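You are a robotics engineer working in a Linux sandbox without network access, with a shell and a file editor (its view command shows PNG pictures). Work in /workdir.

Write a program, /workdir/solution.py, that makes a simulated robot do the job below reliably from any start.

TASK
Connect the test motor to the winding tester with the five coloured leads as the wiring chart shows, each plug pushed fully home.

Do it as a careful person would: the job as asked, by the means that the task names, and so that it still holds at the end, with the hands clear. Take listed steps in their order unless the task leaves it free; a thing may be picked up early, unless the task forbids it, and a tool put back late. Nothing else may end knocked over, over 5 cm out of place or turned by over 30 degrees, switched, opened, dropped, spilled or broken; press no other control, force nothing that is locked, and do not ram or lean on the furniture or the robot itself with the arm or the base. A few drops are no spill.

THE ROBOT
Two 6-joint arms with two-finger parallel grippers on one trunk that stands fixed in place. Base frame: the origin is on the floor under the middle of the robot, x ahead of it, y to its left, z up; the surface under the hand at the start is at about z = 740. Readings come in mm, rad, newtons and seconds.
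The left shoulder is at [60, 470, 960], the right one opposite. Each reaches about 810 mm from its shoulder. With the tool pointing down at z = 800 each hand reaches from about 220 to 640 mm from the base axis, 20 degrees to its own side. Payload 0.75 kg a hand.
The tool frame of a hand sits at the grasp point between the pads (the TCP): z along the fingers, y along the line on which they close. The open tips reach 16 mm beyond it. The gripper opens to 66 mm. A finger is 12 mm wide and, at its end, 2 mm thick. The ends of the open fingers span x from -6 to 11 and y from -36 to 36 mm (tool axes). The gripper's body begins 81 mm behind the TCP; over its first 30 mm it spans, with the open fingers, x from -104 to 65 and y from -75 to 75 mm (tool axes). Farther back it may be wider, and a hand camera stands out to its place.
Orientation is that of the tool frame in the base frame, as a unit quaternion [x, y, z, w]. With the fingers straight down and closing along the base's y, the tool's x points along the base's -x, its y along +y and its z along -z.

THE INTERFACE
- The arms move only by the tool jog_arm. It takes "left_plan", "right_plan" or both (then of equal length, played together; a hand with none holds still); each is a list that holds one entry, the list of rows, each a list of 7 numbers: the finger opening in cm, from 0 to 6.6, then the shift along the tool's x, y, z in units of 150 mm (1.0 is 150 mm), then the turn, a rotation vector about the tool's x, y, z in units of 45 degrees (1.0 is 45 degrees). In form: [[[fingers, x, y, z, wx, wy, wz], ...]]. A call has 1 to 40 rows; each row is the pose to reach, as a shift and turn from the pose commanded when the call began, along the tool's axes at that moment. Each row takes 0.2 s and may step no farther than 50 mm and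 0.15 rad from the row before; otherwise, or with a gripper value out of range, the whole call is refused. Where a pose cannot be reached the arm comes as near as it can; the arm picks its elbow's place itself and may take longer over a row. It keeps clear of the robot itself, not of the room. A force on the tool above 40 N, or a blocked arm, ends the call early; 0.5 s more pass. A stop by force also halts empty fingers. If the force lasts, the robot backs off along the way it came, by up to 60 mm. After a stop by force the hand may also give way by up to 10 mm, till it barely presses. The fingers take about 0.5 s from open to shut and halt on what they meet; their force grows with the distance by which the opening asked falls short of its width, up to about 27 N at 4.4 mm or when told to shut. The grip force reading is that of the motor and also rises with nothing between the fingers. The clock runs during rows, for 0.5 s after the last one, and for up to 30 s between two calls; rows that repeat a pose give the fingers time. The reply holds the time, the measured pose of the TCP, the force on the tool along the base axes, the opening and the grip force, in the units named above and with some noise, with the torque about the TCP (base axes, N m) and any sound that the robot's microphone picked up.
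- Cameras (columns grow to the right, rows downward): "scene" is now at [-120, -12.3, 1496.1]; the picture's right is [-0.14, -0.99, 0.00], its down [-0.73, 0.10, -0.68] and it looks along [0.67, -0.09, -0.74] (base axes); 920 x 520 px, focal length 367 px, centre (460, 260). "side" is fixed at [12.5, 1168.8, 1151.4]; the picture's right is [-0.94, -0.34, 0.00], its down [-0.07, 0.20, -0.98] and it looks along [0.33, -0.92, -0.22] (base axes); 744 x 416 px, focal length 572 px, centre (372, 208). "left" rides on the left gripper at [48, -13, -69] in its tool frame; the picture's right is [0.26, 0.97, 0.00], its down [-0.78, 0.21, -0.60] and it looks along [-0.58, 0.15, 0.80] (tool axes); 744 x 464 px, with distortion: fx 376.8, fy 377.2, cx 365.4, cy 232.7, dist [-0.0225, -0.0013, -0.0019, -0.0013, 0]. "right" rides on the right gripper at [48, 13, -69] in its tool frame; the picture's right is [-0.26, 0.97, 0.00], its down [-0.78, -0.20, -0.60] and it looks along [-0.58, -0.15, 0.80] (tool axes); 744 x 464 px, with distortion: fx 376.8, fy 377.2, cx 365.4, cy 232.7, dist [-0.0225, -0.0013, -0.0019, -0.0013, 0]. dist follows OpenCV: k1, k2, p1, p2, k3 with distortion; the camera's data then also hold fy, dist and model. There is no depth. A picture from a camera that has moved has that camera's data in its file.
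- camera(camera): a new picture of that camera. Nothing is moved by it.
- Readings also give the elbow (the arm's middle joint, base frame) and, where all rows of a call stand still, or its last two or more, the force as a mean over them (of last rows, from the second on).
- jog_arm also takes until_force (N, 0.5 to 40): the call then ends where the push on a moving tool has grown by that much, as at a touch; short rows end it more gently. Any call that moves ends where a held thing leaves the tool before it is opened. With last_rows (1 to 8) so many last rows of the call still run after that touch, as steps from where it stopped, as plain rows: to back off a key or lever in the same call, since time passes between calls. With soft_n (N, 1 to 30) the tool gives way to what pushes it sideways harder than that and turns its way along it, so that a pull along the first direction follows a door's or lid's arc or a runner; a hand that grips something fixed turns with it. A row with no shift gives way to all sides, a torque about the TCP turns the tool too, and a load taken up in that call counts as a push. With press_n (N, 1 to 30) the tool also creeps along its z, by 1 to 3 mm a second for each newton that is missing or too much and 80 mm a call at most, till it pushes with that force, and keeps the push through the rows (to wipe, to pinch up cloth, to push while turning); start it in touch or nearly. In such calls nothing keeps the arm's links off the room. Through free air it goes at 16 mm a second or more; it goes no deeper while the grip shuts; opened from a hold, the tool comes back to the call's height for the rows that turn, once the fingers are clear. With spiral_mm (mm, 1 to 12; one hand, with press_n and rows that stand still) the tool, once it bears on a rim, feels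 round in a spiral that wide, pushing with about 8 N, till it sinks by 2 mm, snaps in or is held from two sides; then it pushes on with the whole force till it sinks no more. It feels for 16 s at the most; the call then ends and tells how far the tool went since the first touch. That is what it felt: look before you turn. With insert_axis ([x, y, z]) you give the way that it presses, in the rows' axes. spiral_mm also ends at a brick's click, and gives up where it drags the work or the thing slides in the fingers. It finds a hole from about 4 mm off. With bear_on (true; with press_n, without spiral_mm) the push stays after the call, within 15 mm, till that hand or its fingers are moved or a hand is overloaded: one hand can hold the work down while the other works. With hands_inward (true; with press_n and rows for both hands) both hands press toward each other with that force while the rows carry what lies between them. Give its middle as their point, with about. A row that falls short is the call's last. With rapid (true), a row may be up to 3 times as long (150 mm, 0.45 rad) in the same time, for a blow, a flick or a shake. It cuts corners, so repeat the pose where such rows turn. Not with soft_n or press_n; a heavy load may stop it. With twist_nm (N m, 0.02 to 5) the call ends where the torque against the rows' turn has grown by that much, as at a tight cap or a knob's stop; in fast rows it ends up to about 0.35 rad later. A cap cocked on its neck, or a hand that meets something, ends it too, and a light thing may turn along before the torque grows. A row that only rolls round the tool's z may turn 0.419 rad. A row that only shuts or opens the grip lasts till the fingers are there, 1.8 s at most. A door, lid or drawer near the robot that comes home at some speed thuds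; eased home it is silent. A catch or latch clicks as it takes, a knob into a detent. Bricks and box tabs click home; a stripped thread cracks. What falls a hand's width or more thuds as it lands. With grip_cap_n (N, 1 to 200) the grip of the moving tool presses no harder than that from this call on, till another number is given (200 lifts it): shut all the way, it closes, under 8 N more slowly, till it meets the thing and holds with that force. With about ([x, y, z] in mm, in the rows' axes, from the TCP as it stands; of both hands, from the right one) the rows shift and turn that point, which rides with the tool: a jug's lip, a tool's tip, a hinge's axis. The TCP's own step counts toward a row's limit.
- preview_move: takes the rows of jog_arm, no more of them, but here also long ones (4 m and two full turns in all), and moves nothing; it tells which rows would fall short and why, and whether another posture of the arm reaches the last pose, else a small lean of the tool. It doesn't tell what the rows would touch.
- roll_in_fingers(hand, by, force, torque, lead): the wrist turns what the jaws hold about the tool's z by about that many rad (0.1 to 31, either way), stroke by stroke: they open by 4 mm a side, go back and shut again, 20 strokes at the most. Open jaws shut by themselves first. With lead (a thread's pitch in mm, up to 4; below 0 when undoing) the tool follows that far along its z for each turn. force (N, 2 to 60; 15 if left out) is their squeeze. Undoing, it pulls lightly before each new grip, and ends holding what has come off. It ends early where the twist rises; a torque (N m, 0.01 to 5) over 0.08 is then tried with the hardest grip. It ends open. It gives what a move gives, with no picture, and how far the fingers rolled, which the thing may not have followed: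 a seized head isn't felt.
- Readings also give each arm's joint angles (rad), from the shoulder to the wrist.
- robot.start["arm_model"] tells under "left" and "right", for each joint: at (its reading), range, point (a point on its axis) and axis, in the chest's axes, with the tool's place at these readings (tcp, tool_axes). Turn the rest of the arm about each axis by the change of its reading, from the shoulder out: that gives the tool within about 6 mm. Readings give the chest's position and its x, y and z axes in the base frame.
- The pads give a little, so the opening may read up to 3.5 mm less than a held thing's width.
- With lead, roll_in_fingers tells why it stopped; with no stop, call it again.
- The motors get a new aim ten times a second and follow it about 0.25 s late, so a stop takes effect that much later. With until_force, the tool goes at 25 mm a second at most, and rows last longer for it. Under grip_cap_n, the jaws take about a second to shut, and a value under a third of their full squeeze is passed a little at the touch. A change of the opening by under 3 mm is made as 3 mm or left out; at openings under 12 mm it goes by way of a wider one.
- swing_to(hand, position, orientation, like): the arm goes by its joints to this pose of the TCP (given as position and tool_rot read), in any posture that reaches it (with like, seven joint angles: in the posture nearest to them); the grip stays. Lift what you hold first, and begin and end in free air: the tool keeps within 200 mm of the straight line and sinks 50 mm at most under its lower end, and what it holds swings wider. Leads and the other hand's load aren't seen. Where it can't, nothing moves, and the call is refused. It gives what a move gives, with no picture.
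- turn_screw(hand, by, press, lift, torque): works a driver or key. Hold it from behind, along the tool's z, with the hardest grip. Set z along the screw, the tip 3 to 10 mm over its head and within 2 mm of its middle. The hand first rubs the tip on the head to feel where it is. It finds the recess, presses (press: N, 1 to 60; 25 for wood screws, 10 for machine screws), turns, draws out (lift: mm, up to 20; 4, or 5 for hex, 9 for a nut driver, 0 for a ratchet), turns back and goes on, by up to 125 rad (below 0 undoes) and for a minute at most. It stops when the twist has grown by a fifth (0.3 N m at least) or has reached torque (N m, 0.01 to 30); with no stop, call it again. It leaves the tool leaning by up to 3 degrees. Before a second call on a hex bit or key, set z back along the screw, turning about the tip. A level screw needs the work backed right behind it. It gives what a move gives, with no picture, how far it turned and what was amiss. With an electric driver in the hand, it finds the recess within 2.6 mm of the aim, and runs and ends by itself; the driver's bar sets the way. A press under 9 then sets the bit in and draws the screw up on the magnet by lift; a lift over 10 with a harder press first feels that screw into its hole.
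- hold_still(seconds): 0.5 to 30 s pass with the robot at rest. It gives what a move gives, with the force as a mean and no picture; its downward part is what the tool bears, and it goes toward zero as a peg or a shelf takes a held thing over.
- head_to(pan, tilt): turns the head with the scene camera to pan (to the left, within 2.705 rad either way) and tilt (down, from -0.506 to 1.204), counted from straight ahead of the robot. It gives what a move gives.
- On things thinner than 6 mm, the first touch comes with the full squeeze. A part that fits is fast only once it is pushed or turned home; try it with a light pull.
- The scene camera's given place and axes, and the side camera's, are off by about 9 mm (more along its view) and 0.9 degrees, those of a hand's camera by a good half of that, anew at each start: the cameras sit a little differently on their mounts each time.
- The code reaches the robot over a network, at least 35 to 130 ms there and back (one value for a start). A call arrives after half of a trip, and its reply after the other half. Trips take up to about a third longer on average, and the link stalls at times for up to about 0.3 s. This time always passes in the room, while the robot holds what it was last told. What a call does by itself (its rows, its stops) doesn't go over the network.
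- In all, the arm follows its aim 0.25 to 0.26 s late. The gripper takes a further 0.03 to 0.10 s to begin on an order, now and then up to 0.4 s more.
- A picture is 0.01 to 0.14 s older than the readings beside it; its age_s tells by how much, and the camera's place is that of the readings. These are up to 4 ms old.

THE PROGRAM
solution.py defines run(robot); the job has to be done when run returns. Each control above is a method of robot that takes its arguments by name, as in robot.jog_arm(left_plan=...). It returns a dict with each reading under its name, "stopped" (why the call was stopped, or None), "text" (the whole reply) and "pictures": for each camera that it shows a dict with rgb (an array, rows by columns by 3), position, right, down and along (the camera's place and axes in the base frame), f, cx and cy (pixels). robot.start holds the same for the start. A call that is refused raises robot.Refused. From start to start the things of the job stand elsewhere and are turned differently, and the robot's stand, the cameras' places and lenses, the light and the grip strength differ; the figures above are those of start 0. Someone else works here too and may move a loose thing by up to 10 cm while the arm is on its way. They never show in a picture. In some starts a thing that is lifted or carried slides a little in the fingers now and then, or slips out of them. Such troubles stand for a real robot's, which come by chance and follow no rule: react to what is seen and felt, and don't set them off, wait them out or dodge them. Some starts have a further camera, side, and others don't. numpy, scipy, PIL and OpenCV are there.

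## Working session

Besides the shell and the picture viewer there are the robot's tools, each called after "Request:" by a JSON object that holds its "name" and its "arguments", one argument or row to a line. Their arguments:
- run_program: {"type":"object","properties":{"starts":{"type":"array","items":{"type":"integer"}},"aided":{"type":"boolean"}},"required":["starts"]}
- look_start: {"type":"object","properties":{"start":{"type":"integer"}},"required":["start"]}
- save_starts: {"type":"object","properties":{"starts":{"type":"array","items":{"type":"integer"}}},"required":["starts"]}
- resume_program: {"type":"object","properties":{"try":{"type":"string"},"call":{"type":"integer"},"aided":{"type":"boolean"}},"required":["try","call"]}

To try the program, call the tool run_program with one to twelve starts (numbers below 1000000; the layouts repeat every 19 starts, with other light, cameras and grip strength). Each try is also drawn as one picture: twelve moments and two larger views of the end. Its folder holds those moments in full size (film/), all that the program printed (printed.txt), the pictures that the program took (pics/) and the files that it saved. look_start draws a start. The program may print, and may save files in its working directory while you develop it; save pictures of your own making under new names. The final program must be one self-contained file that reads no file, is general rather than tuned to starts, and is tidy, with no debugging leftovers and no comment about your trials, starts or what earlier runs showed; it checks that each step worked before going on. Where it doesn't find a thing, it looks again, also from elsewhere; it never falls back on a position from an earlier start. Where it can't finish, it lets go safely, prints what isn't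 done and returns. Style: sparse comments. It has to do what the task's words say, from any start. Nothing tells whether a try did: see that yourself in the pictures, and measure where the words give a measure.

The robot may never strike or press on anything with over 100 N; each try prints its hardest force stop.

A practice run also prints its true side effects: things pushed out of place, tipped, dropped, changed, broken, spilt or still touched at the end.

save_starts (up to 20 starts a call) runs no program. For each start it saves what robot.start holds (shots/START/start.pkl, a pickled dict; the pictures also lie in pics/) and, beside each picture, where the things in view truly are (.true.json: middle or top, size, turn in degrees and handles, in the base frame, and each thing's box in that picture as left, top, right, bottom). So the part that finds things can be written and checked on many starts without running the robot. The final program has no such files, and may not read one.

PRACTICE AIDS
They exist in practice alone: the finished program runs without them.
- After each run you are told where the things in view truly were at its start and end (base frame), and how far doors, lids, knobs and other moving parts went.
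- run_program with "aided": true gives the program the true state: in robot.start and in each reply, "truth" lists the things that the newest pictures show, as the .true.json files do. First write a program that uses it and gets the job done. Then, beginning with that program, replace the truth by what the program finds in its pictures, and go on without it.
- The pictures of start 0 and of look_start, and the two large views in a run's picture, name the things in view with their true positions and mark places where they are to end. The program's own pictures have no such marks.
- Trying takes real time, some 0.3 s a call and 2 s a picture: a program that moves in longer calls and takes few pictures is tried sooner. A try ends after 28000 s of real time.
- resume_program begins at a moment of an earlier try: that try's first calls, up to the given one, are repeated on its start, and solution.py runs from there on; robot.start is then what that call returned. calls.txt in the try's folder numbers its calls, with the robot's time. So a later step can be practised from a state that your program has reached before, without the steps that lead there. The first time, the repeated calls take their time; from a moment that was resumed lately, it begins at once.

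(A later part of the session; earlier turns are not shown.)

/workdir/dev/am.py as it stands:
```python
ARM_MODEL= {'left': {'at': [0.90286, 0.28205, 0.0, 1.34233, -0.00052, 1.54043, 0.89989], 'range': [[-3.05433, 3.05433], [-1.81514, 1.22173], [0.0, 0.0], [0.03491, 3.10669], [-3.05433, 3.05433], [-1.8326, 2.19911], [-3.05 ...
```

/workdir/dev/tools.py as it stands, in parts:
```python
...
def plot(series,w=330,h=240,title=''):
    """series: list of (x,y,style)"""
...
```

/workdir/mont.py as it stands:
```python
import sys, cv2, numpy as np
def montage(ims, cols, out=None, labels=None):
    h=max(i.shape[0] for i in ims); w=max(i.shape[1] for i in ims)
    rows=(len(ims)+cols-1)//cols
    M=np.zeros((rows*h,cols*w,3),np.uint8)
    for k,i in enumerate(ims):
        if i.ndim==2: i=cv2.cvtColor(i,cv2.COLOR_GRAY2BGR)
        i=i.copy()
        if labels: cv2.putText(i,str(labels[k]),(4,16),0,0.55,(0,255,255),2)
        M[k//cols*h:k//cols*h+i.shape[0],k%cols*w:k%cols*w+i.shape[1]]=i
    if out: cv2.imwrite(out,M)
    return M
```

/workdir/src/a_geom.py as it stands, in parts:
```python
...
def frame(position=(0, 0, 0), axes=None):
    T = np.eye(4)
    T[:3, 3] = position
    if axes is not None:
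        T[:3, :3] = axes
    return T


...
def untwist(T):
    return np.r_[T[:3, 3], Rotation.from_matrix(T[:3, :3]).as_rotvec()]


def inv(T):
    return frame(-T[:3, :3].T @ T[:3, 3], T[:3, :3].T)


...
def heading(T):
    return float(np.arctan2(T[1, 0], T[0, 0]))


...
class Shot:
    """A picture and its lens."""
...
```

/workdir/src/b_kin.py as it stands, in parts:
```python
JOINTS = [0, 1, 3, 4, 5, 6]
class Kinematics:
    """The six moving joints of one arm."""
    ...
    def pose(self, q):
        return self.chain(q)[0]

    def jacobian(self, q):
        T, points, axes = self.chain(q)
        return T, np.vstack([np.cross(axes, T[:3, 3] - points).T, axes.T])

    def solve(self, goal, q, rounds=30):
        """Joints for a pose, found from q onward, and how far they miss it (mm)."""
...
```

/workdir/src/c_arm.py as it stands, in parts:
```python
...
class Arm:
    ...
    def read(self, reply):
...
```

View /workdir/view/a.png

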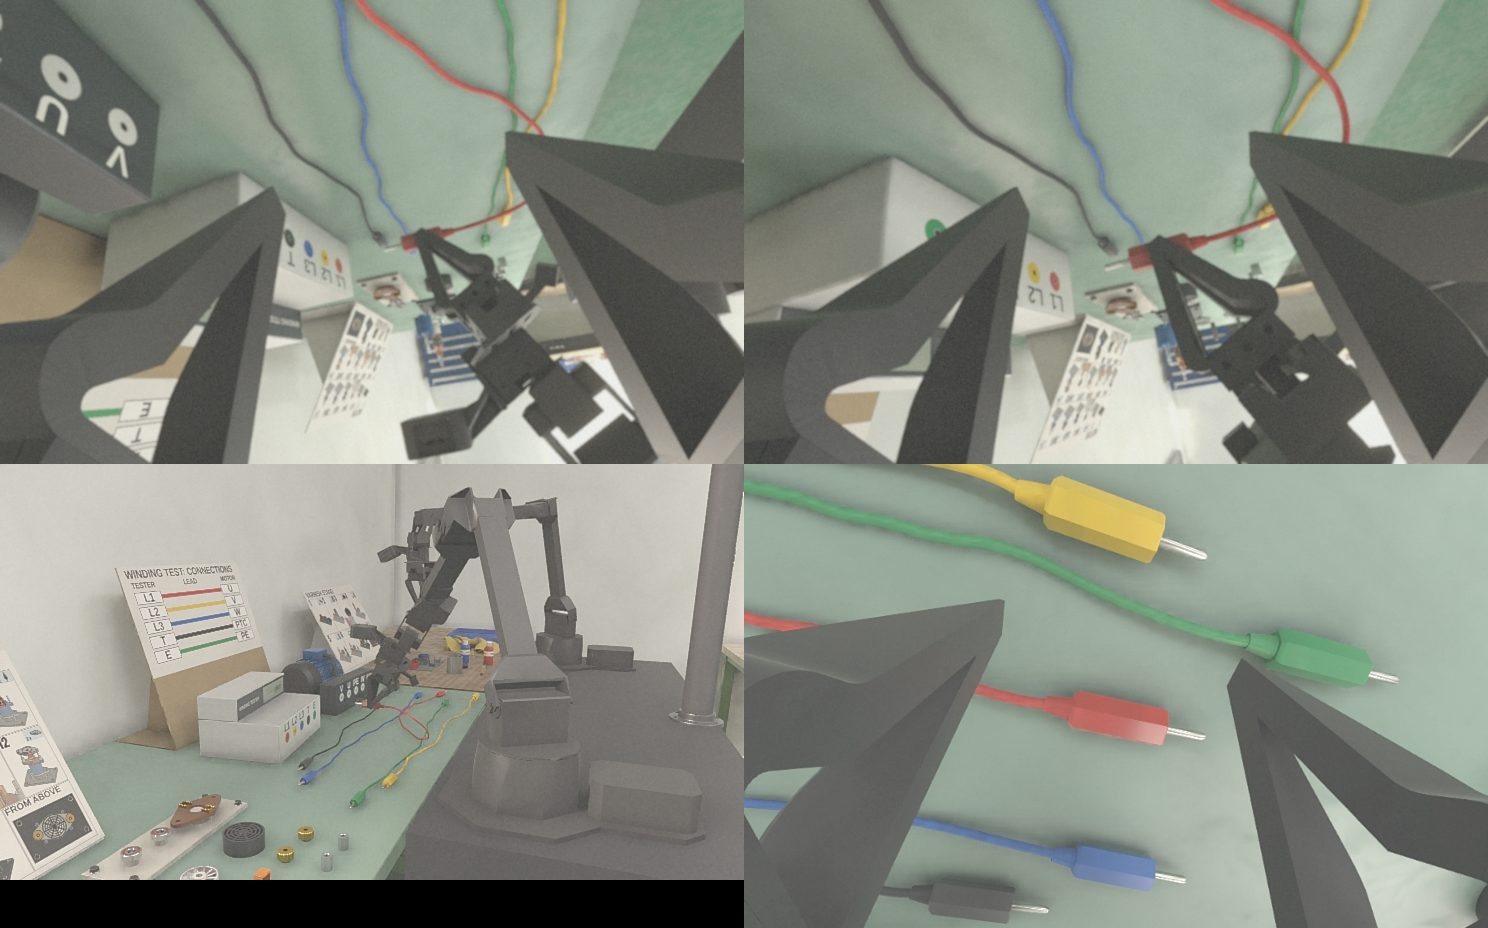

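```bash
cd /workdir
cat > dev/lib.py <<'EOF'
import sys,glob
sys.path.insert(0,'/workdir/dev')
from tools import *
from am import ARM_MODEL
for f in sorted(glob.glob('/workdir/src/[a-y]_*.py')): exec(open(f).read())
def rz(a): return Rot.from_rotvec([0,0,a]).as_matrix()
def ry(a): return Rot.from_rotvec([0,a,0]).as_matrix()
def rx(a): return Rot.from_rotvec([a,0,0]).as_matrix()
def flip(h,p,r=0):
    h,p,r=np.radians([h,p,r]); return rz(h)@rx(r)@ry(-p)@np.diag([1.,-1,-1])
KIN={s:Kinematics(ARM_MODEL[s],frame([0,0,960])) for s in('left','right')}
def start(n): return pickle.load(open(f'/workdir/shots/{n}/start.pkl','rb'))
def truths(n):
    out={}
    for f in glob.glob(f'/workdir/shots/{n}/pics/*.true.json'):
        d=json.load(open(f)); d=d if isinstance(d,list) else d.get('things',d)
        for t in d:
            c=t.get('centre'); 
            if c is not None: out[(t['name'],tuple(np.round(c,-1)))]=t
    return list(out.values())
EOF
cat > dev/f1.py <<'EOF'
from lib import *
for n in range(19):
    T=truths(n)
    print(n,[(t['name'][:4],t['centre'][:2],t['yaw']) for t in T if t['name'] in('winding tester','test motor')])
    print('   ',' '.join(f"{t['name'][:3]}({t['centre'][0]:.0f},{t['centre'][1]:.0f},{t['yaw']:.0f})" for t in sorted(T,key=lambda t:(t['centre'][1]<0,-t['centre'][0])) if 'plug' in t['name']))
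k=KIN['left']
for x in (505,560):
  for h in (-14,0,14):
    for y in (-90,-40,20,100,200,280,350):
        s=''
        for r in range(-40,41,10):
            R=flip(h,32,r); P=np.array([x,y,780])+rz(np.radians(h))@rx(np.radians(r))@[-30,0,9]
            q,m=k.solve(frame(P,R),[0.6,0.5,1.3,0,1.0,-2.2],60)
            s+=f' {r}:'+('   ---    ' if m>0.5 else f'{np.degrees(q[2]):3.0f},{np.degrees(q[4]):2.0f},{np.degrees(q[5]):4.0f}')
        print(x,h,y,s)
EOF
cd dev && python3 f1.py
```

```text
0 [('test', [636.0, -187.0], -95.0)]
    bla(477,257,2) blu(443,317,-2) red(370,300,0) gre(329,367,0) yel(303,278,-4) bla(500,-384,2) blu(416,-323,-2) red(373,-341,0) gre(328,-274,0) yel(264,-362,-4)
1 [('test', [628.0, -156.0], -104.0)]
    bla(458,303,2) blu(404,322,4) gre(352,326,-9) red(322,407,-6) yel(267,263,0) bla(484,-338,2) blu(445,-318,4) red(366,-224,4) gre(321,-305,-2) yel(265,-378,0)
2 [('wind', [637.0, 184.0], -85.0)]
    bla(500,325,-3) blu(429,420,1) red(343,467,3) gre(306,430,2) yel(257,320,0) bla(466,-315,-3) blu(445,-220,1) red(382,-173,3) gre(329,-210,2) yel(257,-321,0)
3 [('test', [595.0, -103.0], -89.0)]
    bla(465,365,2) blu(408,324,0) red(402,441,-4) gre(340,332,-5) yel(302,415,-2) bla(484,-276,2) blu(413,-317,0) red(360,-199,-4) gre(280,-306,-5) yel(275,-225,-2)
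4 [('test', [599.0, -152.0], -85.0)]
    bla(460,310,4) blu(408,279,2) red(356,384,5) gre(345,276,3) yel(282,266,0) bla(503,-329,4) blu(429,-361,2) red(409,-255,5) gre(376,-364,3) yel(279,-375,0)
5 [('wind', [630.0, 145.0], -79.0)]
    bla(490,282,2) blu(436,335,1) red(384,330,1) gre(341,288,-1) yel(301,324,0) bla(515,-359,2) blu(450,-306,1) red(390,-311,1) gre(334,-353,-1) yel(296,-317,0)
6 [('test', [642.0, -159.0], -84.0)]
    blu(481,272,-21) bla(458,281,4) red(411,388,-5) gre(306,359,2) yel(225,260,24) bla(497,-359,3) blu(416,-360,1) red(379,-252,-3) gre(332,-277,3) yel(292,-370,-3)
7 [('test', [608.0, -203.0], -95.0)]
    bla(475,328,-1) blu(430,271,-2) red(412,364,-9) gre(294,306,-1) yel(270,202,6) bla(462,-313,-1) blu(408,-370,-2) red(311,-269,-9) yel(284,-428,-12) gre(258,-321,-9)
8 [('test', [600.0, -27.0], -88.0)]
    red(502,489,-11) blu(446,385,7) bla(406,411,9) yel(372,363,-32) gre(289,513,-2) blu(521,-251,7) bla(459,-224,3) red(389,-139,-14) gre(323,-122,5) yel(289,-259,-2)
9 [('test', [631.0, -120.0], -87.0)]
    bla(473,272,1) blu(411,254,0) red(377,387,0) gre(355,258,1) yel(297,291,-3) bla(489,-369,1) blu(415,-387,0) red(401,-253,9) gre(370,-383,2) yel(261,-349,-3)
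10 [('test', [645.0, -191.0], -94.0)]
    red(508,401,-10) bla(467,276,2) yel(372,246,-25) blu(342,382,2) gre(264,381,2) bla(535,-360,6) red(457,-235,-1) blu(362,-258,2) gre(306,-251,5) yel(283,-379,1)
11 [('test', [611.0, -247.0], -96.0)]
    bla(474,245,1) blu(437,287,0) red(367,352,2) yel(301,229,8) gre(264,326,6) bla(484,-396,1) blu(442,-354,0) yel(391,-406,8) red(389,-289,2) gre(327,-312,6)
12 [('wind', [613.0, 101.0], -80.0)]
    bla(503,318,-3) yel(415,334,-10) gre(373,322,-17) red(367,210,18) blu(309,346,10) bla(469,-322,-3) blu(430,-281,12) red(399,-429,1) gre(361,-306,-1) yel(303,-296,-9)
13 [('test', [635.0, -61.0], -95.0)]
    bla(477,433,1) blu(421,518,-11) red(372,403,0) gre(326,483,5) yel(272,399,-1) bla(493,-208,1) red(392,-237,2) gre(364,-149,0) blu(311,-112,-11) yel(266,-242,-1)
14 [('wind', [637.0, 56.0], -99.0)]
    bla(517,244,-4) blu(427,218,1) red(348,374,9) gre(335,277,-3) yel(282,344,0) bla(472,-395,-4) red(454,-257,3) blu(436,-416,1) yel(312,-286,6) gre(266,-355,-4)
15 [('test', [608.0, -149.0], -87.0)]
    bla(523,368,-3) blu(421,418,-5) red(372,331,1) gre(312,286,0) yel(257,390,3) bla(486,-272,-3) red(382,-309,1) blu(364,-213,8) gre(307,-355,0) yel(291,-250,3)
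16 [('wind', [621.0, 10.0], -84.0)]
    bla(490,181,22) red(471,291,-1) blu(446,206,6) gre(320,215,4) yel(278,240,0) blu(525,-430,7) bla(480,-431,13) red(456,-350,2) gre(360,-424,4) yel(280,-401,0)
17 [('test', [599.0, -172.0], -89.0)]
    bla(458,241,19) blu(447,369,-16) gre(353,332,1) red(294,386,6) yel(277,299,-2) bla(460,-381,1) blu(439,-270,-1) red(366,-247,8) gre(310,-304,-5) yel(260,-342,-2)
18 [('wind', [603.0, 176.0], -95.0)]
    blu(521,430,-7) bla(455,320,-2) red(370,300,1) gre(367,484,-4) yel(291,410,-3) bla(437,-320,-4) blu(408,-199,-24) red(385,-340,2) gre(327,-156,-4) yel(256,-230,-3)
505 -14 -90  -40: 65,11,-166 -30: 59,20,-132 -20: 50,33,-124 -10: 36,48,-124 0:   ---     10:   ---     20:   ---     30:   ---     40:   ---    
505 -14 -40  -40:   ---     -30: 75,12,-145 -20: 69,23,-125 -10: 61,36,-121 0: 50,49,-122 10: 36,63,-127 20:   ---     30:   ---     40:   ---    
505 -14 20  -40:   ---     -30:   ---     -20: 85,15,-130 -10: 79,26,-120 0: 72,38,-118 10: 64,50,-120 20: 55,61,-123 30: 43,73,-128 40:   ---    
505 -14 100  -40:   ---     -30:   ---     -20:101, 6,-161 -10: 97,16,-120 0: 92,27,-114 10: 87,38,-114 20: 81,49,-115 30: 75,59,-118 40: 68,69,-122
505 -14 200  -40:   ---     -30:   ---     -20:   ---     -10:113, 5,-136 0:110,15,-109 10:107,26,-106 20:103,37,-107 30: 99,47,-108 40: 95,57,-111
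505 -14 280  -40:   ---     -30:   ---     -20:   ---     -10:   ---     0:121, 7,-103 10:119,18, -99 20:116,29, -99 30:113,40,-101 40:110,49,-102
505 -14 350  -40:   ---     -30:   ---     -20:   ---     -10:   ---     0:   ---     10:126,12, -88 20:125,23, -91 30:123,34, -93 40:121,44, -95
505 0 -90  -40: 64,12, -80 -30: 54,27, -94 -20: 40,44,-102 -10:   ---     0:   ---     10:   ---     20:   ---     30:   ---     40:   ---    
505 0 -40  -40: 79, 5, -47 -30: 72,18, -88 -20: 63,32, -97 -10: 51,47,-104 0: 32,65,-112 10:   ---     20:   ---     30:   ---     40:   ---    
505 0 20  -40: 93,-6,-132 -30: 88, 9, -74 -20: 81,23, -92 -10: 73,36, -99 0: 63,50,-105 10: 50,64,-111 20:   ---     30:   ---     40:   ---    
505 0 100  -40:108,-15,-109 -30:104,-4,-168 -20: 99,13, -82 -10: 93,25, -94 0: 86,38,-100 10: 78,50,-105 20: 69,62,-110 30: 59,74,-116 40: 47,85,-122
505 0 200  -40:   ---     -30:119,-12,-112 -20:   ---     -10:111,14, -85 0:106,26, -94 10:100,38, -99 20: 94,49,-103 30: 88,59,-107 40: 82,69,-111
505 0 280  -40:   ---     -30:   ---     -20:124,-7,-121 -10:121, 6, -68 0:118,18, -89 10:114,29, -94 20:109,40, -98 30:104,50,-102 40: 99,60,-105
505 0 350  -40:   ---     -30:   ---     -20:   ---     -10:127,-3,-167 0:125,11, -81 10:122,22, -90 20:119,33, -94 30:115,44, -97 40:111,53,-100
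505 14 -90  -40: 55,27, -55 -30: 42,41, -76 -20:   ---     -10:   ---     0:   ---     10:   ---     20:   ---     30:   ---     40:   ---    
505 14 -40  -40: 73,20, -37 -30: 64,31, -66 -20: 52,46, -82 -10: 31,64, -94 0:   ---     10:   ---     20:   ---     30:   ---     40:   ---    
505 14 20  -40: 89,16, -10 -30: 82,23, -53 -20: 74,35, -74 -10: 62,49, -86 0: 48,64, -96 10:   ---     20:   ---     30:   ---     40:   ---    
505 14 100  -40:106,16,  28 -30:101,15, -29 -20: 94,25, -64 -10: 86,37, -80 0: 76,50, -90 10: 66,63, -98 20: 53,77,-105 30: 34,92,-115 40:   ---    
505 14 200  -40:121,-23,-125 -30:117,13,  18 -20:112,15, -45 -10:106,25, -73 0: 99,37, -85 10: 92,49, -93 20: 84,61, -99 30: 75,72,-105 40: 66,83,-111
505 14 280  -40:130,-28,-114 -30:127,-16,-133 -20:123,10, -13 -10:118,17, -65 0:112,29, -81 10:106,40, -90 20:100,51, -96 30: 93,62,-101 40: 87,72,-106
505 14 350  -40:   ---     -30:132,-20,-119 -20:129,-9,-154 -10:125,11, -52 0:121,22, -78 10:116,33, -88 20:111,44, -93 30:105,54, -98 40:100,64,-102
560 -14 -90  -40: 47,21,-159 -30: 39,31,-140 -20:   ---     -10:   ---     0:   ---     10:   ---     20:   ---     30:   ---     40:   ---    
560 -14 -40  -40:   ---     -30: 60,21,-152 -20: 53,31,-137 -10: 42,43,-132 0:   ---     10:   ---     20:   ---     30:   ---     40:   ---    
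560 -14 20  -40:   ---     -30:   ---     -20: 71,21,-145 -10: 65,31,-133 0: 58,42,-129 10: 48,54,-130 20: 35,66,-134 30:   ---     40:   ---    
560 -14 100  -40:   ---     -30:   ---     -20: 88,13,-169 -10: 85,20,-139 0: 80,30,-128 10: 75,40,-125 20: 69,50,-125 30: 62,60,-127 40: 54,70,-131
560 -14 200  -40:   ---     -30:   ---     -20:   ---     -10:101,11,-164 0: 99,18,-131 10: 96,27,-121 20: 92,37,-118 30: 88,47,-118 40: 84,56,-119
560 -14 280  -40:   ---     -30:   ---     -20:   ---     -10:   ---     0:109,10,-144 10:107,19,-120 20:105,29,-113 30:102,39,-111 40: 99,48,-111
560 -14 350  -40:   ---     -30:   ---     -20:   ---     -10:   ---     0:   ---     10:114,12,-120 20:113,22,-108 30:111,32,-105 40:110,42,-105
560 0 -90  -40: 47,19,-108 -30:   ---     -20:   ---     -10:   ---     0:   ---     10:   ---     20:   ---     30:   ---     40:   ---    
560 0 -40  -40: 65, 9,-113 -30: 58,23,-108 -20: 46,38,-110 -10:   ---     0:   ---     10:   ---     20:   ---     30:   ---     40:   ---    
560 0 20  -40:   ---     -30: 75,13,-109 -20: 68,26,-108 -10: 58,40,-111 0: 46,55,-115 10:   ---     20:   ---     30:   ---     40:   ---    
560 0 100  -40:   ---     -30: 92, 3,-146 -20: 87,15,-109 -10: 81,28,-108 0: 73,40,-111 10: 64,53,-114 20: 54,65,-119 30: 40,78,-126 40:   ---    
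560 0 200  -40:   ---     -30:   ---     -20:103, 4,-135 -10: 99,16,-110 0: 94,28,-108 10: 89,39,-110 20: 83,50,-112 30: 76,61,-116 40: 69,70,-120
560 0 280  -40:   ---     -30:   ---     -20:   ---     -10:109, 8,-121 0:106,19,-109 10:102,30,-108 20: 97,41,-109 30: 93,51,-111 40: 87,61,-113
560 0 350  -40:   ---     -30:   ---     -20:   ---     -10:   ---     0:113,12,-113 10:110,23,-107 20:107,34,-106 30:103,44,-107 40: 99,53,-109
560 14 -90  -40:   ---     -30:   ---     -20:   ---     -10:   ---     0:   ---     10:   ---     20:   ---     30:   ---     40:   ---    
560 14 -40  -40: 60,20, -61 -30: 49,34, -81 -20:   ---     -10:   ---     0:   ---     10:   ---     20:   ---     30:   ---     40:   ---    
560 14 20  -40: 78,12, -36 -30: 70,23, -72 -20: 60,38, -87 -10: 46,54, -97 0:   ---     10:   ---     20:   ---     30:   ---     40:   ---    
560 14 100  -40: 95,-10,-159 -30: 90,13, -56 -20: 82,26, -81 -10: 73,39, -92 0: 63,53, -99 10: 49,68,-107 20:   ---     30:   ---     40:   ---    
560 14 200  -40:110,-16,-118 -30:   ---     -20:101,14, -72 -10: 95,26, -88 0: 87,39, -96 10: 79,51,-102 20: 70,63,-107 30: 60,75,-113 40: 48,87,-120
560 14 280  -40:118,-22,-105 -30:115,-10,-122 -20:111, 6, -55 -10:106,18, -86 0:101,30, -95 10: 94,42,-100 20: 88,53,-104 30: 81,64,-109 40: 73,74,-114
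560 14 350  -40:   ---     -30:120,-14,-103 -20:117,-3,-148 -10:113,11, -87 0:109,23, -95 10:104,34,-100 20: 99,45,-103 30: 93,56,-107 40: 87,66,-110
```

```bash
cd /workdir && cat dev/e4.py dev/k1.py dev/k2.py
```

```text
def run(robot):
    b=Bot(robot); st=robot.start
    kin={h:Kinematics(st['arm_model'][h],frame([0,0,960])) for h in('left','right')}
    tr={t['name']:t for t in st.get('truth',[])}
    try:
        b.go('left',[420,170,860],att(0,30)); b.go('right',[420,-170,860],att(0,30))
        b.go('left',[430,170,820],att(0,30)); b.go('right',[430,-170,820],att(0,30))
        qc={h:np.array(b.last[h+'_joint angles'])[JOINTS] for h in kin}
        q0={h:qc[h].copy() for h in kin}
        def cmd(dq,hold=0,pic=False):
            plans={}
            for h in kin:
                qn=q0[h]+dq; x=untwist(inv(kin[h].pose(qc[h]))@kin[h].pose(qn)); qc[h]=qn
                plans[h+'_plan']=[[[6.6,*map(float,x[:3]/150),*map(float,x[3:]/(np.pi/4))]]*(1+hold)]
            b.last=robot.jog_arm(**plans)
            b.log.append(('q',{h:qc[h].copy() for h in kin},{a:c for a,c in b.last.items() if a!='pictures'}))
            if pic: b.pic('left'); b.pic('right')
        sg=np.array([1,1,-1,1,1,1.])
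        for k,v in enumerate(list(np.arange(0,8))+list(np.arange(8,-8,-1))+list(np.arange(-8,9))): cmd(sg*v*0.004,pic=k%3==0)
        for v in (-8,8,-8,0,8,0): 
            cmd(sg*v*0.004); cmd(sg*v*0.004); cmd(sg*v*0.004,hold=10,pic=True)
        rng=np.random.default_rng(0)
        for k in range(20): cmd(rng.uniform(-.025,.025,6),pic=k%2==0)
    finally:
        b.log.append(('start',{a:c for a,c in st.items() if a!='pictures'}))
        b.save()
from tools import *
exec(open('../src/a_geom.py').read()); exec(open('../src/b_kin.py').read())
ims=[]
for run,h in (('005_start0','left'),('005_start4','right')):
    L=pickle.load(open(f'../runs/{run}/log.pkl','rb')); st=L[-1][1]
    kin=Kinematics(st['arm_model'][h],frame([0,0,960]))
    Q=[e for e in L if e[0]=='q']
    qc=np.array([e[1][h] for e in Q]); qm=np.array([np.array(e[2][h+'_joint angles'])[JOINTS] for e in Q])
    T=[frame(e[2][h+'_position'],Rot.from_quat(e[2][h+'_tool_rot']).as_matrix()) for e in Q]
    d=np.array([untwist(inv(kin.pose(q))@t) for q,t in zip(qm,T)]); print(d.mean(0)*[1,1,1,57,57,57],d.std(0)*[1,1,1,57,57,57])
    tau=np.array([kin.jacobian(q)[1].T@np.r_[np.array(e[2][h+'_wrist_force'])/1000,e[2][h+'_wrist_torque']] for q,e in zip(qm,Q)])
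    n=np.arange(len(Q))
    ims+=[plot([(n,(qc[:,j]-qc[0,j])*1000),(n,(qm[:,j]-qc[0,j])*1000)],title=f'{h} j{j+1} mrad',w=500,h=190) for j in range(6)]
    ims+=[plot([((qc[:,j]-qm[:,j])*1000,tau[:,j],'.')],title=f'tau vs lag j{j+1}',w=500,h=190) for j in range(6)]
    print([np.polyfit(qc[:,j]-qm[:,j],tau[:,j],1).round(2) for j in range(6)])
montage(ims[:18],3,'../view/a.png')
from tools import *
exec(open('../src/a_geom.py').read()); exec(open('../src/b_kin.py').read())
for run in ('005_start0','005_start4','005_start9'):
  for h in('left','right'):
    L=pickle.load(open(f'../runs/{run}/log.pkl','rb')); st=L[-1][1]
    kin=Kinematics(st['arm_model'][h],frame([0,0,960]))
    Q=[e for e in L if e[0]=='q']
    qc=np.array([e[1][h] for e in Q]); qm=np.array([np.array(e[2][h+'_joint angles'])[JOINTS] for e in Q])
    T=[frame(e[2][h+'_position'],Rot.from_quat(e[2][h+'_tool_rot']).as_matrix()) for e in Q]
    qp=np.array([kin.solve(t,q)[0] for t,q in zip(T,qm)])
    out=[];E=[]
    for j in range(6):
        def f(x): return (np.clip(qm[:-1,j],qc[1:,j]+(x[0]-x[1])/1e3,qc[1:,j]+(x[0]+x[1])/1e3)-qm[1:,j])*1e3
        r=least_squares(f,[np.mean(qm[:,j]-qc[:,j])*1e3,5]); out.append(f'{r.x[1]:.1f}/{np.std(r.fun):.1f}'); E.append(r.fun/1e3)
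    E=np.array(E).T; J=kin.jacobian(qm[0])[1]
    print(run,h,out,'tcp err',(E@J.T)[:,:3].std(0), 'dt',np.diff([e[2]['clock'] for e in Q])[:40].mean().round(2))
    if run[-1]=='4' and h=='left':
        for k in range(8,26): print(((qc[k]-qc[0])*1e3).round(0),((qm[k]-qc[0])*1e3).round(0),((qp[k]-qc[0])*1e3).round(1),Q[k][2][h+'_position'])
        print(qm[:,1]/(2*np.pi/4096)%1)
```

```bash
cd /workdir/dev && cat > k4.py <<'EOF'
from lib import *
ims=[]
for run,h in (('005_start0','left'),('005_start4','right'),('005_start9','left')):
    L=pickle.load(open(f'../runs/{run}/log.pkl','rb')); st=L[-1][1]
    kin=Kinematics(st['arm_model'][h],frame([0,0,960]))
    Q=[e for e in L if e[0]=='q'][:41]
    qc=np.array([e[1][h] for e in Q]); qm=np.array([np.array(e[2][h+'_joint angles'])[JOINTS] for e in Q])
    T=[frame(e[2][h+'_position'],Rot.from_quat(e[2][h+'_tool_rot']).as_matrix()) for e in Q]
    qp=np.array([kin.solve(t,q)[0] for t,q in zip(T,qm)])
    n=np.arange(len(Q))
    ims+=[plot([(n,(qc[:,j]-qm[:,j])*1000),(n,(qc[:,j]-qp[:,j])*1000)],title=f'{h} j{j+1} lag mrad',w=320,h=230) for j in range(6)]
montage(ims,6,'../view/a.png')
EOF
python3 k4.py
```

```text
(no output)
```

View /workdir/view/a.png

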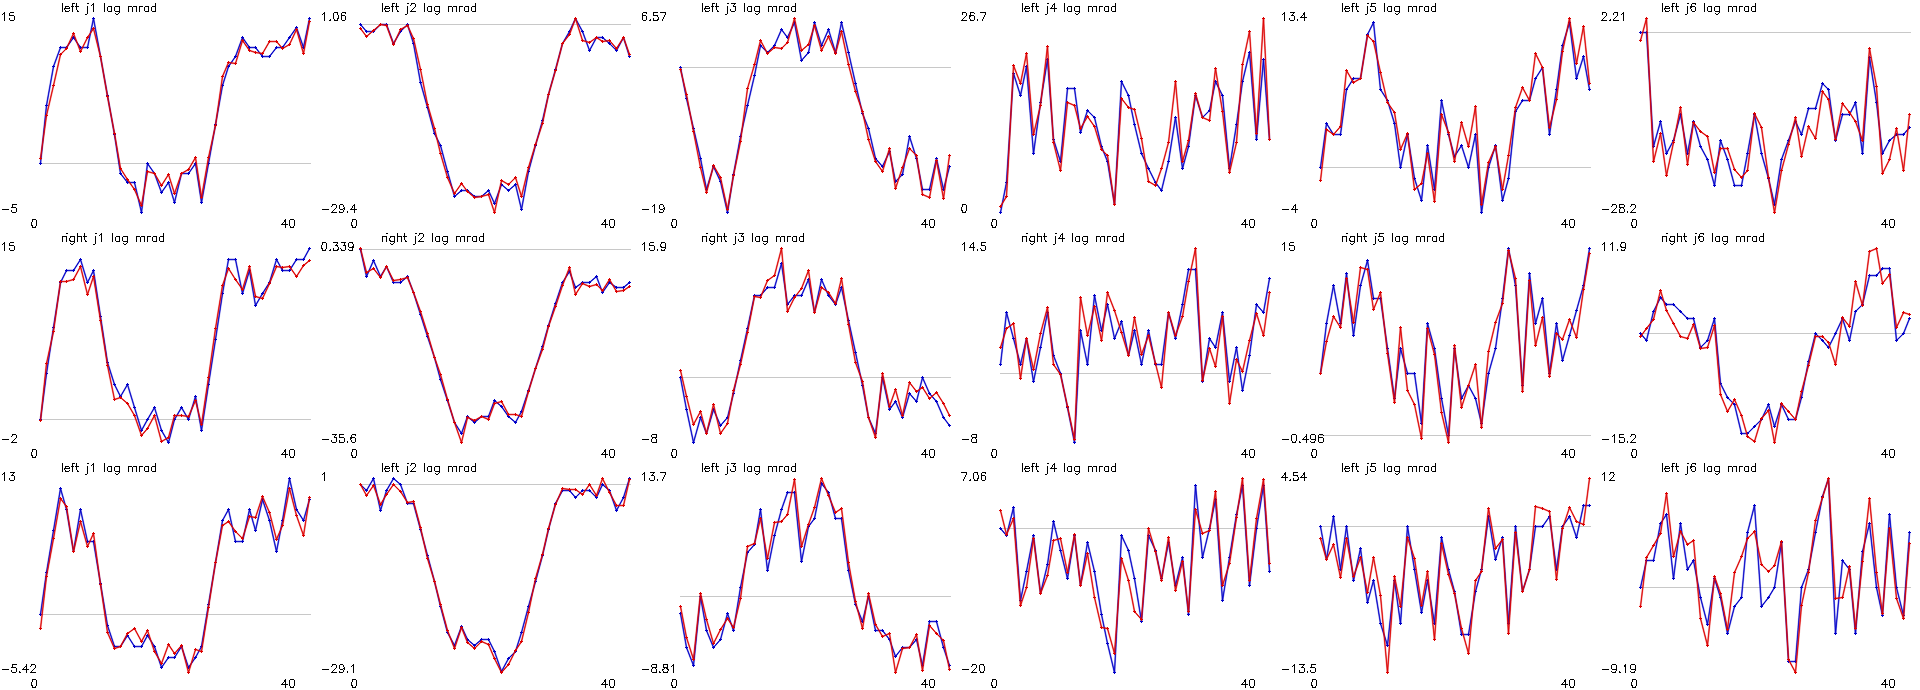

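```bash
cd /workdir/dev && cat > k5.py <<'EOF'
from lib import *
for run,h in (('005_start9','left'),):
    L=pickle.load(open(f'../runs/{run}/log.pkl','rb')); st=L[-1][1]
    kin=Kinematics(st['arm_model'][h],frame([0,0,960]))
    Q=[e for e in L if e[0]=='q']
    qc=np.array([e[1][h] for e in Q]); qm=np.array([np.array(e[2][h+'_joint angles'])[JOINTS] for e in Q])
    T=[frame(e[2][h+'_position'],Rot.from_quat(e[2][h+'_tool_rot']).as_matrix()) for e in Q]
    qp=np.array([kin.solve(t,q)[0] for t,q in zip(T,qm)])
    print(qm[0])
    for k in list(range(9,60)):
        e=T[k][:3,3]-kin.pose(qc[k])[:3,3]
        print(k,((qc[k]-qc[k-1])*1e3)[0].round(),((qp[k]-qp[k-1])*1e3).round(1),'tcp err',e.round(1),'dt',round(Q[k][2]['clock']-Q[k-1][2]['clock'],2))
EOF
python3 k5.py
```

```text
[ 0.83  0.47  1.88 -0.77  0.57  1.44]
9 -4.0 [ 0.8  0.1  0.7 -4.2 -0.4  4.5] tcp err [-0.1  3.2 -3.4] dt 0.8
10 -4.0 [ 0.6  0.8 -2.   0.7  3.1 -1. ] tcp err [-1.1  1.6 -4.3] dt 1.0
11 -4.0 [ -2.5  -0.4   3.7  -9.4 -12.9 -11.5] tcp err [-1.1 -0.3 -5.5] dt 0.8
12 -4.0 [-4.2 -0.5  1.   3.1 -1.2 -2.2] tcp err [-1.4 -0.3 -6.8] dt 0.8
13 -4.0 [ -5.2   0.1   8.7  -8.5 -10.5  -0. ] tcp err [-2.   0.8 -9.7] dt 0.9
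14 -4.0 [ -4.5  -1.3  -0.3   2.2  -2.  -10.2] tcp err [ -1.7   0.3 -10.1] dt 0.8
15 -4.0 [-2.7 -7.3  4.   0.2  0.3 -5.7] tcp err [-2.2  0.3 -8.8] dt 0.9
16 -4.0 [-5.  -1.7  3.1 -3.8 -7.1 -5.9] tcp err [-1.8  0.  -9.6] dt 1.0
17 -4.0 [-2.  -3.   0.  -0.6  2.3 -4.8] tcp err [-1.9 -0.5 -9.2] dt 0.8
18 -4.0 [ -2.8  -5.1  11.7 -17.2 -12.9  -0.4] tcp err [ -2.7  -0.5 -10.1] dt 0.8
19 -4.0 [-5.9 -3.5  1.5 -0.9 -1.2 -3.2] tcp err [-1.8  0.  -9.8] dt 1.0
20 -4.0 [-3.1 -1.8  2.   0.2 -2.2 -4.7] tcp err [ -2.2  -0.3 -10.5] dt 0.8
21 -4.0 [-4.7 -1.9  0.6 -2.9 -0.8 -6.6] tcp err [ -1.4  -0.2 -10.6] dt 0.8
22 -4.0 [ -1.5  -5.1   6.  -16.7  -1.6   8.9] tcp err [ -1.4  -0.1 -10. ] dt 1.0
23 -4.0 [ -6.1  -6.3   6.   -0.8 -10.8  -2.6] tcp err [-1.2 -0.4 -9.6] dt 0.7
24 -4.0 [ -3.8  -5.4   3.5   0.   -4.8 -11.2] tcp err [-1.3 -1.  -9. ] dt 0.8
25 4.0 [-0.2 -0.5  2.3 -2.  -1.9  0.3] tcp err [-0.7  0.8 -8.3] dt 1.0
26 4.0 [-0.3 -1.3  0.5 11.3  7.7 -1.7] tcp err [-0.9  3.8 -7.5] dt 0.8
27 4.0 [ 0.5  0.3 -0.9  0.   3.2  1.6] tcp err [-0.   5.5 -6.4] dt 0.7
28 4.0 [ 3.6  0.1 -8.  10.9 12.7  1.9] tcp err [ 0.7  5.8 -3.9] dt 1.1
29 4.0 [  5.    0.3  -0.4 -10.2  -5.4  17. ] tcp err [ 1.4  4.3 -2.3] dt 0.8
30 4.0 [ 4.6  1.5 -2.6  7.4  9.5  4. ] tcp err [ 0.6  5.3 -1.8] dt 0.7
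31 4.0 [ 2.   4.1 -4.4  3.5  1.9  0.5] tcp err [ 1.4  5.6 -1.6] dt 1.0
32 4.0 [ 4.   4.   0.4 -1.5 -1.8 10.7] tcp err [ 0.9  5.7 -2.5] dt 0.8
33 4.0 [ 2.1  4.8 -6.7 17.1  4.1 -3.2] tcp err [ 0.9  5.6 -2.8] dt 1.0
34 4.0 [ 5.5  2.4 -4.1  1.   4.3 -3. ] tcp err [ 0.9  4.9 -1.9] dt 1.3
35 4.0 [ 6.6  5.7 -5.5 -2.4 10.4 12.1] tcp err [ 0.9  5.1 -2. ] dt 0.7
36 4.0 [ 2.6  1.4  0.2 -1.5 -0.7  8.6] tcp err [ 1.1  5.6 -1.6] dt 0.8
37 4.0 [ 0.5  6.3 -9.2 18.3  2.1 -5.3] tcp err [ 2.   5.1 -1.9] dt 1.1
38 4.0 [ 6.6  6.  -3.  -4.6  5.3 11.6] tcp err [ 1.6  5.  -2.7] dt 0.7
39 4.0 [ 5.9  3.9 -3.3 -1.5  4.3  6.2] tcp err [ 1.4  4.7 -2.6] dt 0.8
40 4.0 [ 0.4  0.  -0.6 15.7 -0.4 -4.2] tcp err [ 1.   5.5 -2.2] dt 1.0
41 -64.0 [-51.8 -37.5  44.6 -60.6 -48.9 -53.7] tcp err [-0.8  1.1 -9.6] dt 0.8
42 0.0 [-1.  -4.3  4.7  0.5 -4.3 -6.5] tcp err [-1.3  1.5 -8.9] dt 0.8
43 0.0 [-0.2 -0.9  0.2  0.8  0.4 -1.1] tcp err [-1.3  1.6 -8.6] dt 2.8
44 64.0 [ 61.8  43.  -48.4  49.4  58.8  66.5] tcp err [-1.2  4.  -2.2] dt 1.0
45 0.0 [-0.7  1.4 -3.4  8.7  3.1 -2.8] tcp err [-1.2  3.9 -2.4] dt 0.8
46 0.0 [ 0.7  0.5 -0.6 -3.4  0.2  3.4] tcp err [-1.   3.6 -2.3] dt 2.7
47 -64.0 [-57.3 -41.3  48.6 -52.2 -55.9 -60.2] tcp err [-2.3  0.4 -9.4] dt 1.0
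48 0.0 [-0.8 -2.3  7.5 -8.6 -8.8 -0.5] tcp err [-2.9  0.9 -9.9] dt 0.8
49 0.0 [-0.2 -0.7  0.9 -0.2 -0.2  0.1] tcp err [-3.   1.1 -9.8] dt 2.8
50 32.0 [ 26.1  14.1 -28.   26.1  35.2  29.5] tcp err [-0.2  3.4 -2.2] dt 1.1
51 0.0 [-0.2  0.6 -0.2 -0.4 -0.4  0.3] tcp err [-0.1  3.4 -2.4] dt 0.7
52 0.0 [-0.2  0.  -1.   1.5 -0.8  0.7] tcp err [ 0.1  3.  -2.2] dt 2.8
53 32.0 [ 32.   29.6 -29.3  35.4  31.8  27.9] tcp err [-0.6  3.5 -2. ] dt 1.0
54 0.0 [ 0.3  0.8 -2.5  4.8  3.1  1.5] tcp err [-0.7  3.3 -2. ] dt 0.8
55 0.0 [ 0.5  0.3 -1.1  1.1 -1.1 -0.3] tcp err [-0.7  2.6 -1.9] dt 2.8
56 -32.0 [-26.8 -14.   27.8 -40.  -35.4 -25.5] tcp err [-2.1  0.8 -8.7] dt 1.2
57 0.0 [-0.5 -0.3 -1.5 10.   1.6 -9.5] tcp err [-2.5  0.7 -8.7] dt 0.8
58 0.0 [-0.4 -1.7  2.9 -5.3 -3.3  5.1] tcp err [-2.4  0.9 -8.4] dt 2.8
59 7.0 [  0.6  -9.4  -9.1 -25.4  10.6  15. ] tcp err [ -3.9   6.2 -13.5] dt 1.1
```

```bash
cd /workdir && df -h . | tail -1
cat > src/c_arm.py <<'EOF'
DEAD_BAND = np.array([5.8, 12.8, 8.0, 2.0, 2.0, 2.0]) / 1000
STIFFNESS = np.array([75.0, 270.0, 270.0, 60.0, 110.0, 30.0]) * 1000


def attitude(yaw, pitch, roll=0.0):
    """Tool axes with the camera ahead: fingers down, leaning forward by pitch, rolled about the heading."""
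    return Rotation.from_euler("ZXY", [yaw, roll, -pitch]).as_matrix() @ np.diag([1.0, -1, -1])


class Arm:
    """Moves one arm to poses as it reads them, making up for its soft, sticky joints."""

    def __init__(self, robot, side):
        self.robot, self.side = robot, side
        self.sign = 1 if side == "left" else -1
        axes = Rotation.from_matrix(np.array(robot.start["chest axes"]).T).as_matrix()
        self.kin = Kinematics(robot.start["arm_model"][side], frame(robot.start["chest position"], axes))
        self.read(robot.start)
        self.opening = min(self.gap, 66.0)
        self.aim = self.q.copy()
        self.sag = np.zeros(6)

    def read(self, reply):
        def get(name):
            return np.array(reply[f"{self.side}_{name}"], float)

        joints = get("joint angles")[JOINTS]
        T, J = self.kin.jacobian(joints)
        spin = Rotation.from_quat(get("tool_rot")) * Rotation.from_matrix(T[:3, :3].T)
        weight = 1 / np.repeat([0.12, 0.001], 3)
        miss = np.r_[get("position") - T[:3, 3], spin.as_rotvec()] * weight
        A = np.vstack([J * weight[:, None], np.eye(6) / 0.0008])
        self.q = joints + np.linalg.lstsq(A, np.r_[miss, np.zeros(6)], rcond=None)[0]
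        self.pose = self.kin.pose(self.q)
        self.force = get("mean force" if f"{self.side}_mean force" in reply else "wrist_force")
        self.gap = float(get("finger_gap"))
        self.reply = reply

    def send(self, aims, **options):
        """Play joint aims as rows; False if the call was stopped."""
        back = inv(self.kin.pose(self.aim))
        rows = []
        for q in aims:
            x = untwist(back @ self.kin.pose(q))
            rows.append([self.opening / 10, *(x[:3] / 150).tolist(), *(x[3:] / (np.pi / 4)).tolist()])
        self.read(self.robot.jog_arm(**{f"{self.side}_plan": [rows]}, **options))
        done = self.reply["stopped"] is None
        self.aim = np.array(aims[-1] if done else self.q)
        return done

    def steps(self, start, end, pace):
        """Joint aims from start to end, close enough together to be rows."""
        poses = [self.kin.pose(q) for q in np.linspace(start, end, 7)]
        moves = np.array([untwist(inv(a) @ b) for a, b in zip(poses, poses[1:])])
        size = max(np.linalg.norm(moves[:, :3], axis=1).max() / pace, np.linalg.norm(moves[:, 3:], axis=1).max() / 0.13)
        return list(np.linspace(start, end, int(6 * size) + 2)[1:])

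    def lead(self, q, travel):
        """The aim under which the joints come to rest at q after sliding that way."""
        lag = np.where(np.abs(travel) > 0.0009, DEAD_BAND * np.sign(travel), self.aim - self.sag - q)
        return q + self.sag + np.clip(lag, -DEAD_BAND, DEAD_BAND)

    def follow(self, waypoints, pace=40.0, hold=0):
        """Go through free air by these joint positions, and learn where the dead band lies."""
        before = ([self.q] + list(waypoints))[-2]
        corners = [self.aim] + [q + self.sag for q in waypoints[:-1]]
        corners.append(self.lead(waypoints[-1], waypoints[-1] - before))
        aims = [q for a, b in zip(corners, corners[1:]) for q in self.steps(a, b, pace)]
        aims += aims[-1:] * hold
        for k in range(0, len(aims), 20):
            if not self.send(aims[k:k + 20]):
                return False
        lag, moved = self.aim - self.q, self.q - before
        gain = np.where(np.abs(moved) > 0.003, 0.6, 0.0)
        self.sag += gain * (lag - DEAD_BAND * np.sign(moved) - self.sag)
        self.sag = np.clip(self.sag, lag - DEAD_BAND - 0.002, lag + DEAD_BAND + 0.002)
        self.sag[3:] *= 0.5
        return True

    def move(self, *poses, **options):
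        waypoints = [self.q]
        for T in poses:
            waypoints.append(self.kin.solve(T, waypoints[-1])[0])
        return self.follow(waypoints[1:], **options)

    def grip(self, opening):
        self.opening = opening
        return self.send([self.aim] * 3)
EOF
cat > dev/log.py <<'EOF'
import pickle, time
np.set_printoptions(precision=2, suppress=True, linewidth=170)
class Tap:
    def __init__(s,robot): s.r=robot; s.start=robot.start; s.Refused=robot.Refused; s.log=[]; s.n=0
    def __getattr__(s,name):
        f=getattr(s.r,name)
        def g(**k):
            o=f(**k); s.n+=1
            s.log.append((name,s.n,k,{a:b for a,b in o.items() if a!='pictures'},{c:{a:b for a,b in p.items() if a!='rgb'} for c,p in o.get('pictures',{}).items()}))
            return o
        return g
    def note(s,tag,**k): s.log.append(('note',s.n,tag,k))
    def save(s): pickle.dump(({a:b for a,b in s.start.items() if a!='pictures'},s.log),open('log.pkl','wb'))
EOF
cat > dev/e8.py <<'EOF'
def run(robot):
    robot=Tap(robot); rad=np.radians
    try:
        arms=[Arm(robot,s) for s in('left','right')]
        def pic(A,tag,**k):
            o=robot.camera(camera=A.side); robot.note(tag,side=A.side,q=A.q,aim=A.aim,pose=A.pose,gap=A.gap,**k); return o
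        for A in arms:
            s=A.sign; T=frame([370,s*270,1070],attitude(s*rad(90),rad(32)))
            q,m=A.kin.solve(T,np.array([.5,0,1.3,0,1.5,-1.2]),60); like=np.zeros(7); like[JOINTS]=q
            o=robot.swing_to(hand=A.side,position=T[:3,3].tolist(),orientation=Rotation.from_matrix(T[:3,:3]).as_quat().tolist(),like=like.tolist())
            A.read(o); A.aim=q; print(m,q,(q-A.q)*1e3,o['clock'],o['text'].split('\n')[-1])
        robot.camera(camera='scene'); robot.note('scene')
        for A in arms:
            s=A.sign; pic(A,'survey')
            A.move(frame([370,s*400,1070],attitude(s*rad(90),rad(32)))); pic(A,'survey')
            P=[t for t in robot.start['truth'] if 'plug' in t['name'] and s*t['centre'][1]>0]
            for t in P:
                if t['name'][:3] not in('bla','gre') and np.random.rand()<0.6: continue
                h=rad(t['yaw'])+s*np.pi/2; c=np.array(t['centre']); a=np.array([np.cos(h),np.sin(h),0])
                A.opening=66
                A.move(frame(c-25*a+[0,0,110],attitude(h,rad(32)))); pic(A,'hover',plug=t)
                if t['name'][:3] in('bla','gre'):
                    A.opening=32
                    A.move(frame(c-8*a+[0,0,50],attitude(h,rad(32)))); pic(A,'low',plug=t)
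                    A.move(frame(c-25*a+[0,0,110],attitude(h,rad(32))))
            A.move(frame([370,s*270,1070],attitude(s*rad(90),rad(32))))
    finally: robot.save()
EOF
cat src/a_geom.py src/b_kin.py src/c_arm.py dev/log.py dev/e8.py > solution.py
```

```text
/dev/vda        252G  1.9G   80G   3% /
```

Request:
{"name": "run_program", "arguments": {
  "starts": [0,4],
  "aided": true
}}

```text
start 0: the program ran to its end; ended at 28 s after 33 calls; force stops 0; side effects: none; picture: runs/009_start0/film.png
truly, at the start (base frame, mm): red test lead middle [371.0, -21.0, 743.0]; red plug middle [370.0, 300.0, 747.0], turned 0.0 degrees; red plug middle [373.0, -341.0, 747.0], turned 0.0 degrees; yellow test lead middle [284.0, -42.0, 743.0]; yellow plug middle [303.0, 278.0, 747.0], turned -4.0 degrees; yellow plug middle [264.0, -362.0, 747.0], turned -4.0 degrees; blue test lead middle [429.0, -3.0, 743.0]; blue plug middle [443.0, 317.0, 747.0], turned -2.0 degrees; blue plug middle [416.0, -323.0, 747.0], turned -2.0 degrees; black test lead middle [489.0, -63.0, 743.0]; black plug middle [477.0, 257.0, 747.0], turned 2.0 degrees; black plug middle [500.0, -384.0, 747.0], turned 2.0 degrees; green test lead middle [329.0, 46.0, 743.0]; green plug middle [329.0, 367.0, 747.0], turned 0.0 degrees; green plug middle [328.0, -274.0, 747.0], turned 0.0 degrees; test motor middle [636.0, -187.0, 810.0], turned -95.0 degrees
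truly, at the end (base frame, mm): red test lead middle [371.0, -21.0, 743.0]; red plug middle [370.0, 300.0, 747.0], turned 0.0 degrees; red plug middle [373.0, -341.0, 747.0], turned 0.0 degrees; yellow test lead middle [284.0, -42.0, 743.0]; yellow plug middle [303.0, 278.0, 747.0], turned -4.0 degrees; yellow plug middle [264.0, -362.0, 747.0], turned -4.0 degrees; blue test lead middle [429.0, -3.0, 743.0]; blue plug middle [443.0, 317.0, 747.0], turned -2.0 degrees; blue plug middle [416.0, -323.0, 747.0], turned -2.0 degrees; black test lead middle [489.0, -63.0, 743.0]; black plug middle [477.0, 257.0, 747.0], turned 2.0 degrees; black plug middle [500.0, -384.0, 747.0], turned 2.0 degrees; green test lead middle [329.0, 46.0, 743.0]; green plug middle [329.0, 367.0, 747.0], turned 0.0 degrees; green plug middle [328.0, -274.0, 747.0], turned 0.0 degrees; thumb nut middle [355.0, 500.0, 747.0], turned -90.0 degrees
4.5793667397824634e-05 [ 0.78  0.26  1.29 -0.42  1.97 -0.88] [ -4.64 -15.68 -17.4   -7.79   7.43  -9.36] 2.1 head pan, tilt: [-0.14, 0.829]
4.5430703469629476e-05 [ 0.78  0.26  1.29 -0.42  1.97 -0.88] [  5.69  -5.69 -15.98  -8.02   4.36  -4.77] 4.0 head pan, tilt: [-0.14, 0.829]

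start 4: the program ran to its end; ended at 32 s after 37 calls; force stops 0; side effects: none; picture: runs/009_start4/film.png
truly, at the start (base frame, mm): red test lead middle [382.0, 65.0, 743.0]; red plug middle [356.0, 384.0, 747.0], turned 5.0 degrees; red plug middle [409.0, -255.0, 747.0], turned 5.0 degrees; yellow test lead middle [281.0, -55.0, 743.0]; yellow plug middle [282.0, 266.0, 747.0], turned 0.0 degrees; yellow plug middle [279.0, -375.0, 747.0], turned 0.0 degrees; blue test lead middle [419.0, -41.0, 743.0]; blue plug middle [408.0, 279.0, 747.0], turned 2.0 degrees; blue plug middle [429.0, -361.0, 747.0], turned 2.0 degrees; black test lead middle [482.0, -9.0, 743.0]; black plug middle [460.0, 310.0, 747.0], turned 4.0 degrees; black plug middle [503.0, -329.0, 747.0], turned 4.0 degrees; green test lead middle [360.0, -44.0, 743.0]; green plug middle [345.0, 276.0, 747.0], turned 3.0 degrees; green plug middle [376.0, -364.0, 747.0], turned 3.0 degrees; test motor middle [599.0, -152.0, 810.0], turned -85.0 degrees
truly, at the end (base frame, mm): red test lead middle [382.0, 65.0, 743.0]; red plug middle [356.0, 384.0, 747.0], turned 5.0 degrees; red plug middle [409.0, -255.0, 747.0], turned 5.0 degrees; yellow test lead middle [281.0, -55.0, 743.0]; yellow plug middle [282.0, 266.0, 747.0], turned 0.0 degrees; yellow plug middle [279.0, -375.0, 747.0], turned 0.0 degrees; blue test lead middle [419.0, -41.0, 743.0]; blue plug middle [408.0, 279.0, 747.0], turned 2.0 degrees; blue plug middle [429.0, -361.0, 747.0], turned 2.0 degrees; black test lead middle [482.0, -9.0, 743.0]; black plug middle [460.0, 310.0, 747.0], turned 4.0 degrees; black plug middle [503.0, -329.0, 747.0], turned 4.0 degrees; green test lead middle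 [360.0, -44.0, 743.0]; green plug middle [345.0, 276.0, 747.0], turned 3.0 degrees; green plug middle [376.0, -364.0, 747.0], turned 3.0 degrees; test motor middle [599.0, -152.0, 810.0], turned -85.0 degrees
4.602822834073998e-05 [ 0.78  0.26  1.29 -0.42  1.97 -0.88] [  5.54  -5.85 -18.96  -5.42   6.64  -9.62] 2.0 head pan, tilt: [-0.016, 0.958]
4.5364467454064946e-05 [ 0.78  0.26  1.29 -0.42  1.97 -0.88] [  5.02  -7.07 -15.69  -6.62   3.81  -7.11] 4.0 head pan, tilt: [-0.016, 0.958]
```

```bash
cd /workdir && cat >> dev/lib.py <<'EOF'
def load(run):
    """list of dicts: camera pictures with the note that follows them"""
    st,L=pickle.load(open(f'/workdir/runs/{run}/log.pkl','rb'))
    files=[f for f in sorted(glob.glob(f'/workdir/runs/{run}/pics/*.png'),key=lambda f:int(f.split('/')[-1].split('_')[0])) if not f.split('/')[-1].startswith('000_')]
    out=[]; last=st
    for k,e in enumerate(L):
        if e[0]=='camera':
            cam=e[2]['camera']; d=dict(e[4][cam]); f=files[len(out)]; assert f.endswith(cam+'.png'),(f,cam)
            d.update(file=f,cam=cam,truth=e[3].get('truth'),reading=last,n=e[1])
            if k+1<len(L) and L[k+1][0]=='note': d.update(tag=L[k+1][2],**L[k+1][3])
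            out.append(d)
        elif e[0]!='note': last=e[3]
    return st,L,out
def rgb(d): return cv2.imread(d['file'])[...,::-1]
def shot_of(d): return Shot(dict(d,rgb=rgb(d)))
EOF
cd dev && python3 -c "
from lib import *
st,L,P=load('009_start4')
ims=[cv2.resize(rgb(p)[...,::-1],(496,310),interpolation=cv2.INTER_AREA) for p in P]
montage(ims[:16],4,'../view/a.png',[p['tag'] for p in P])
"
```

```text
(no output)
```

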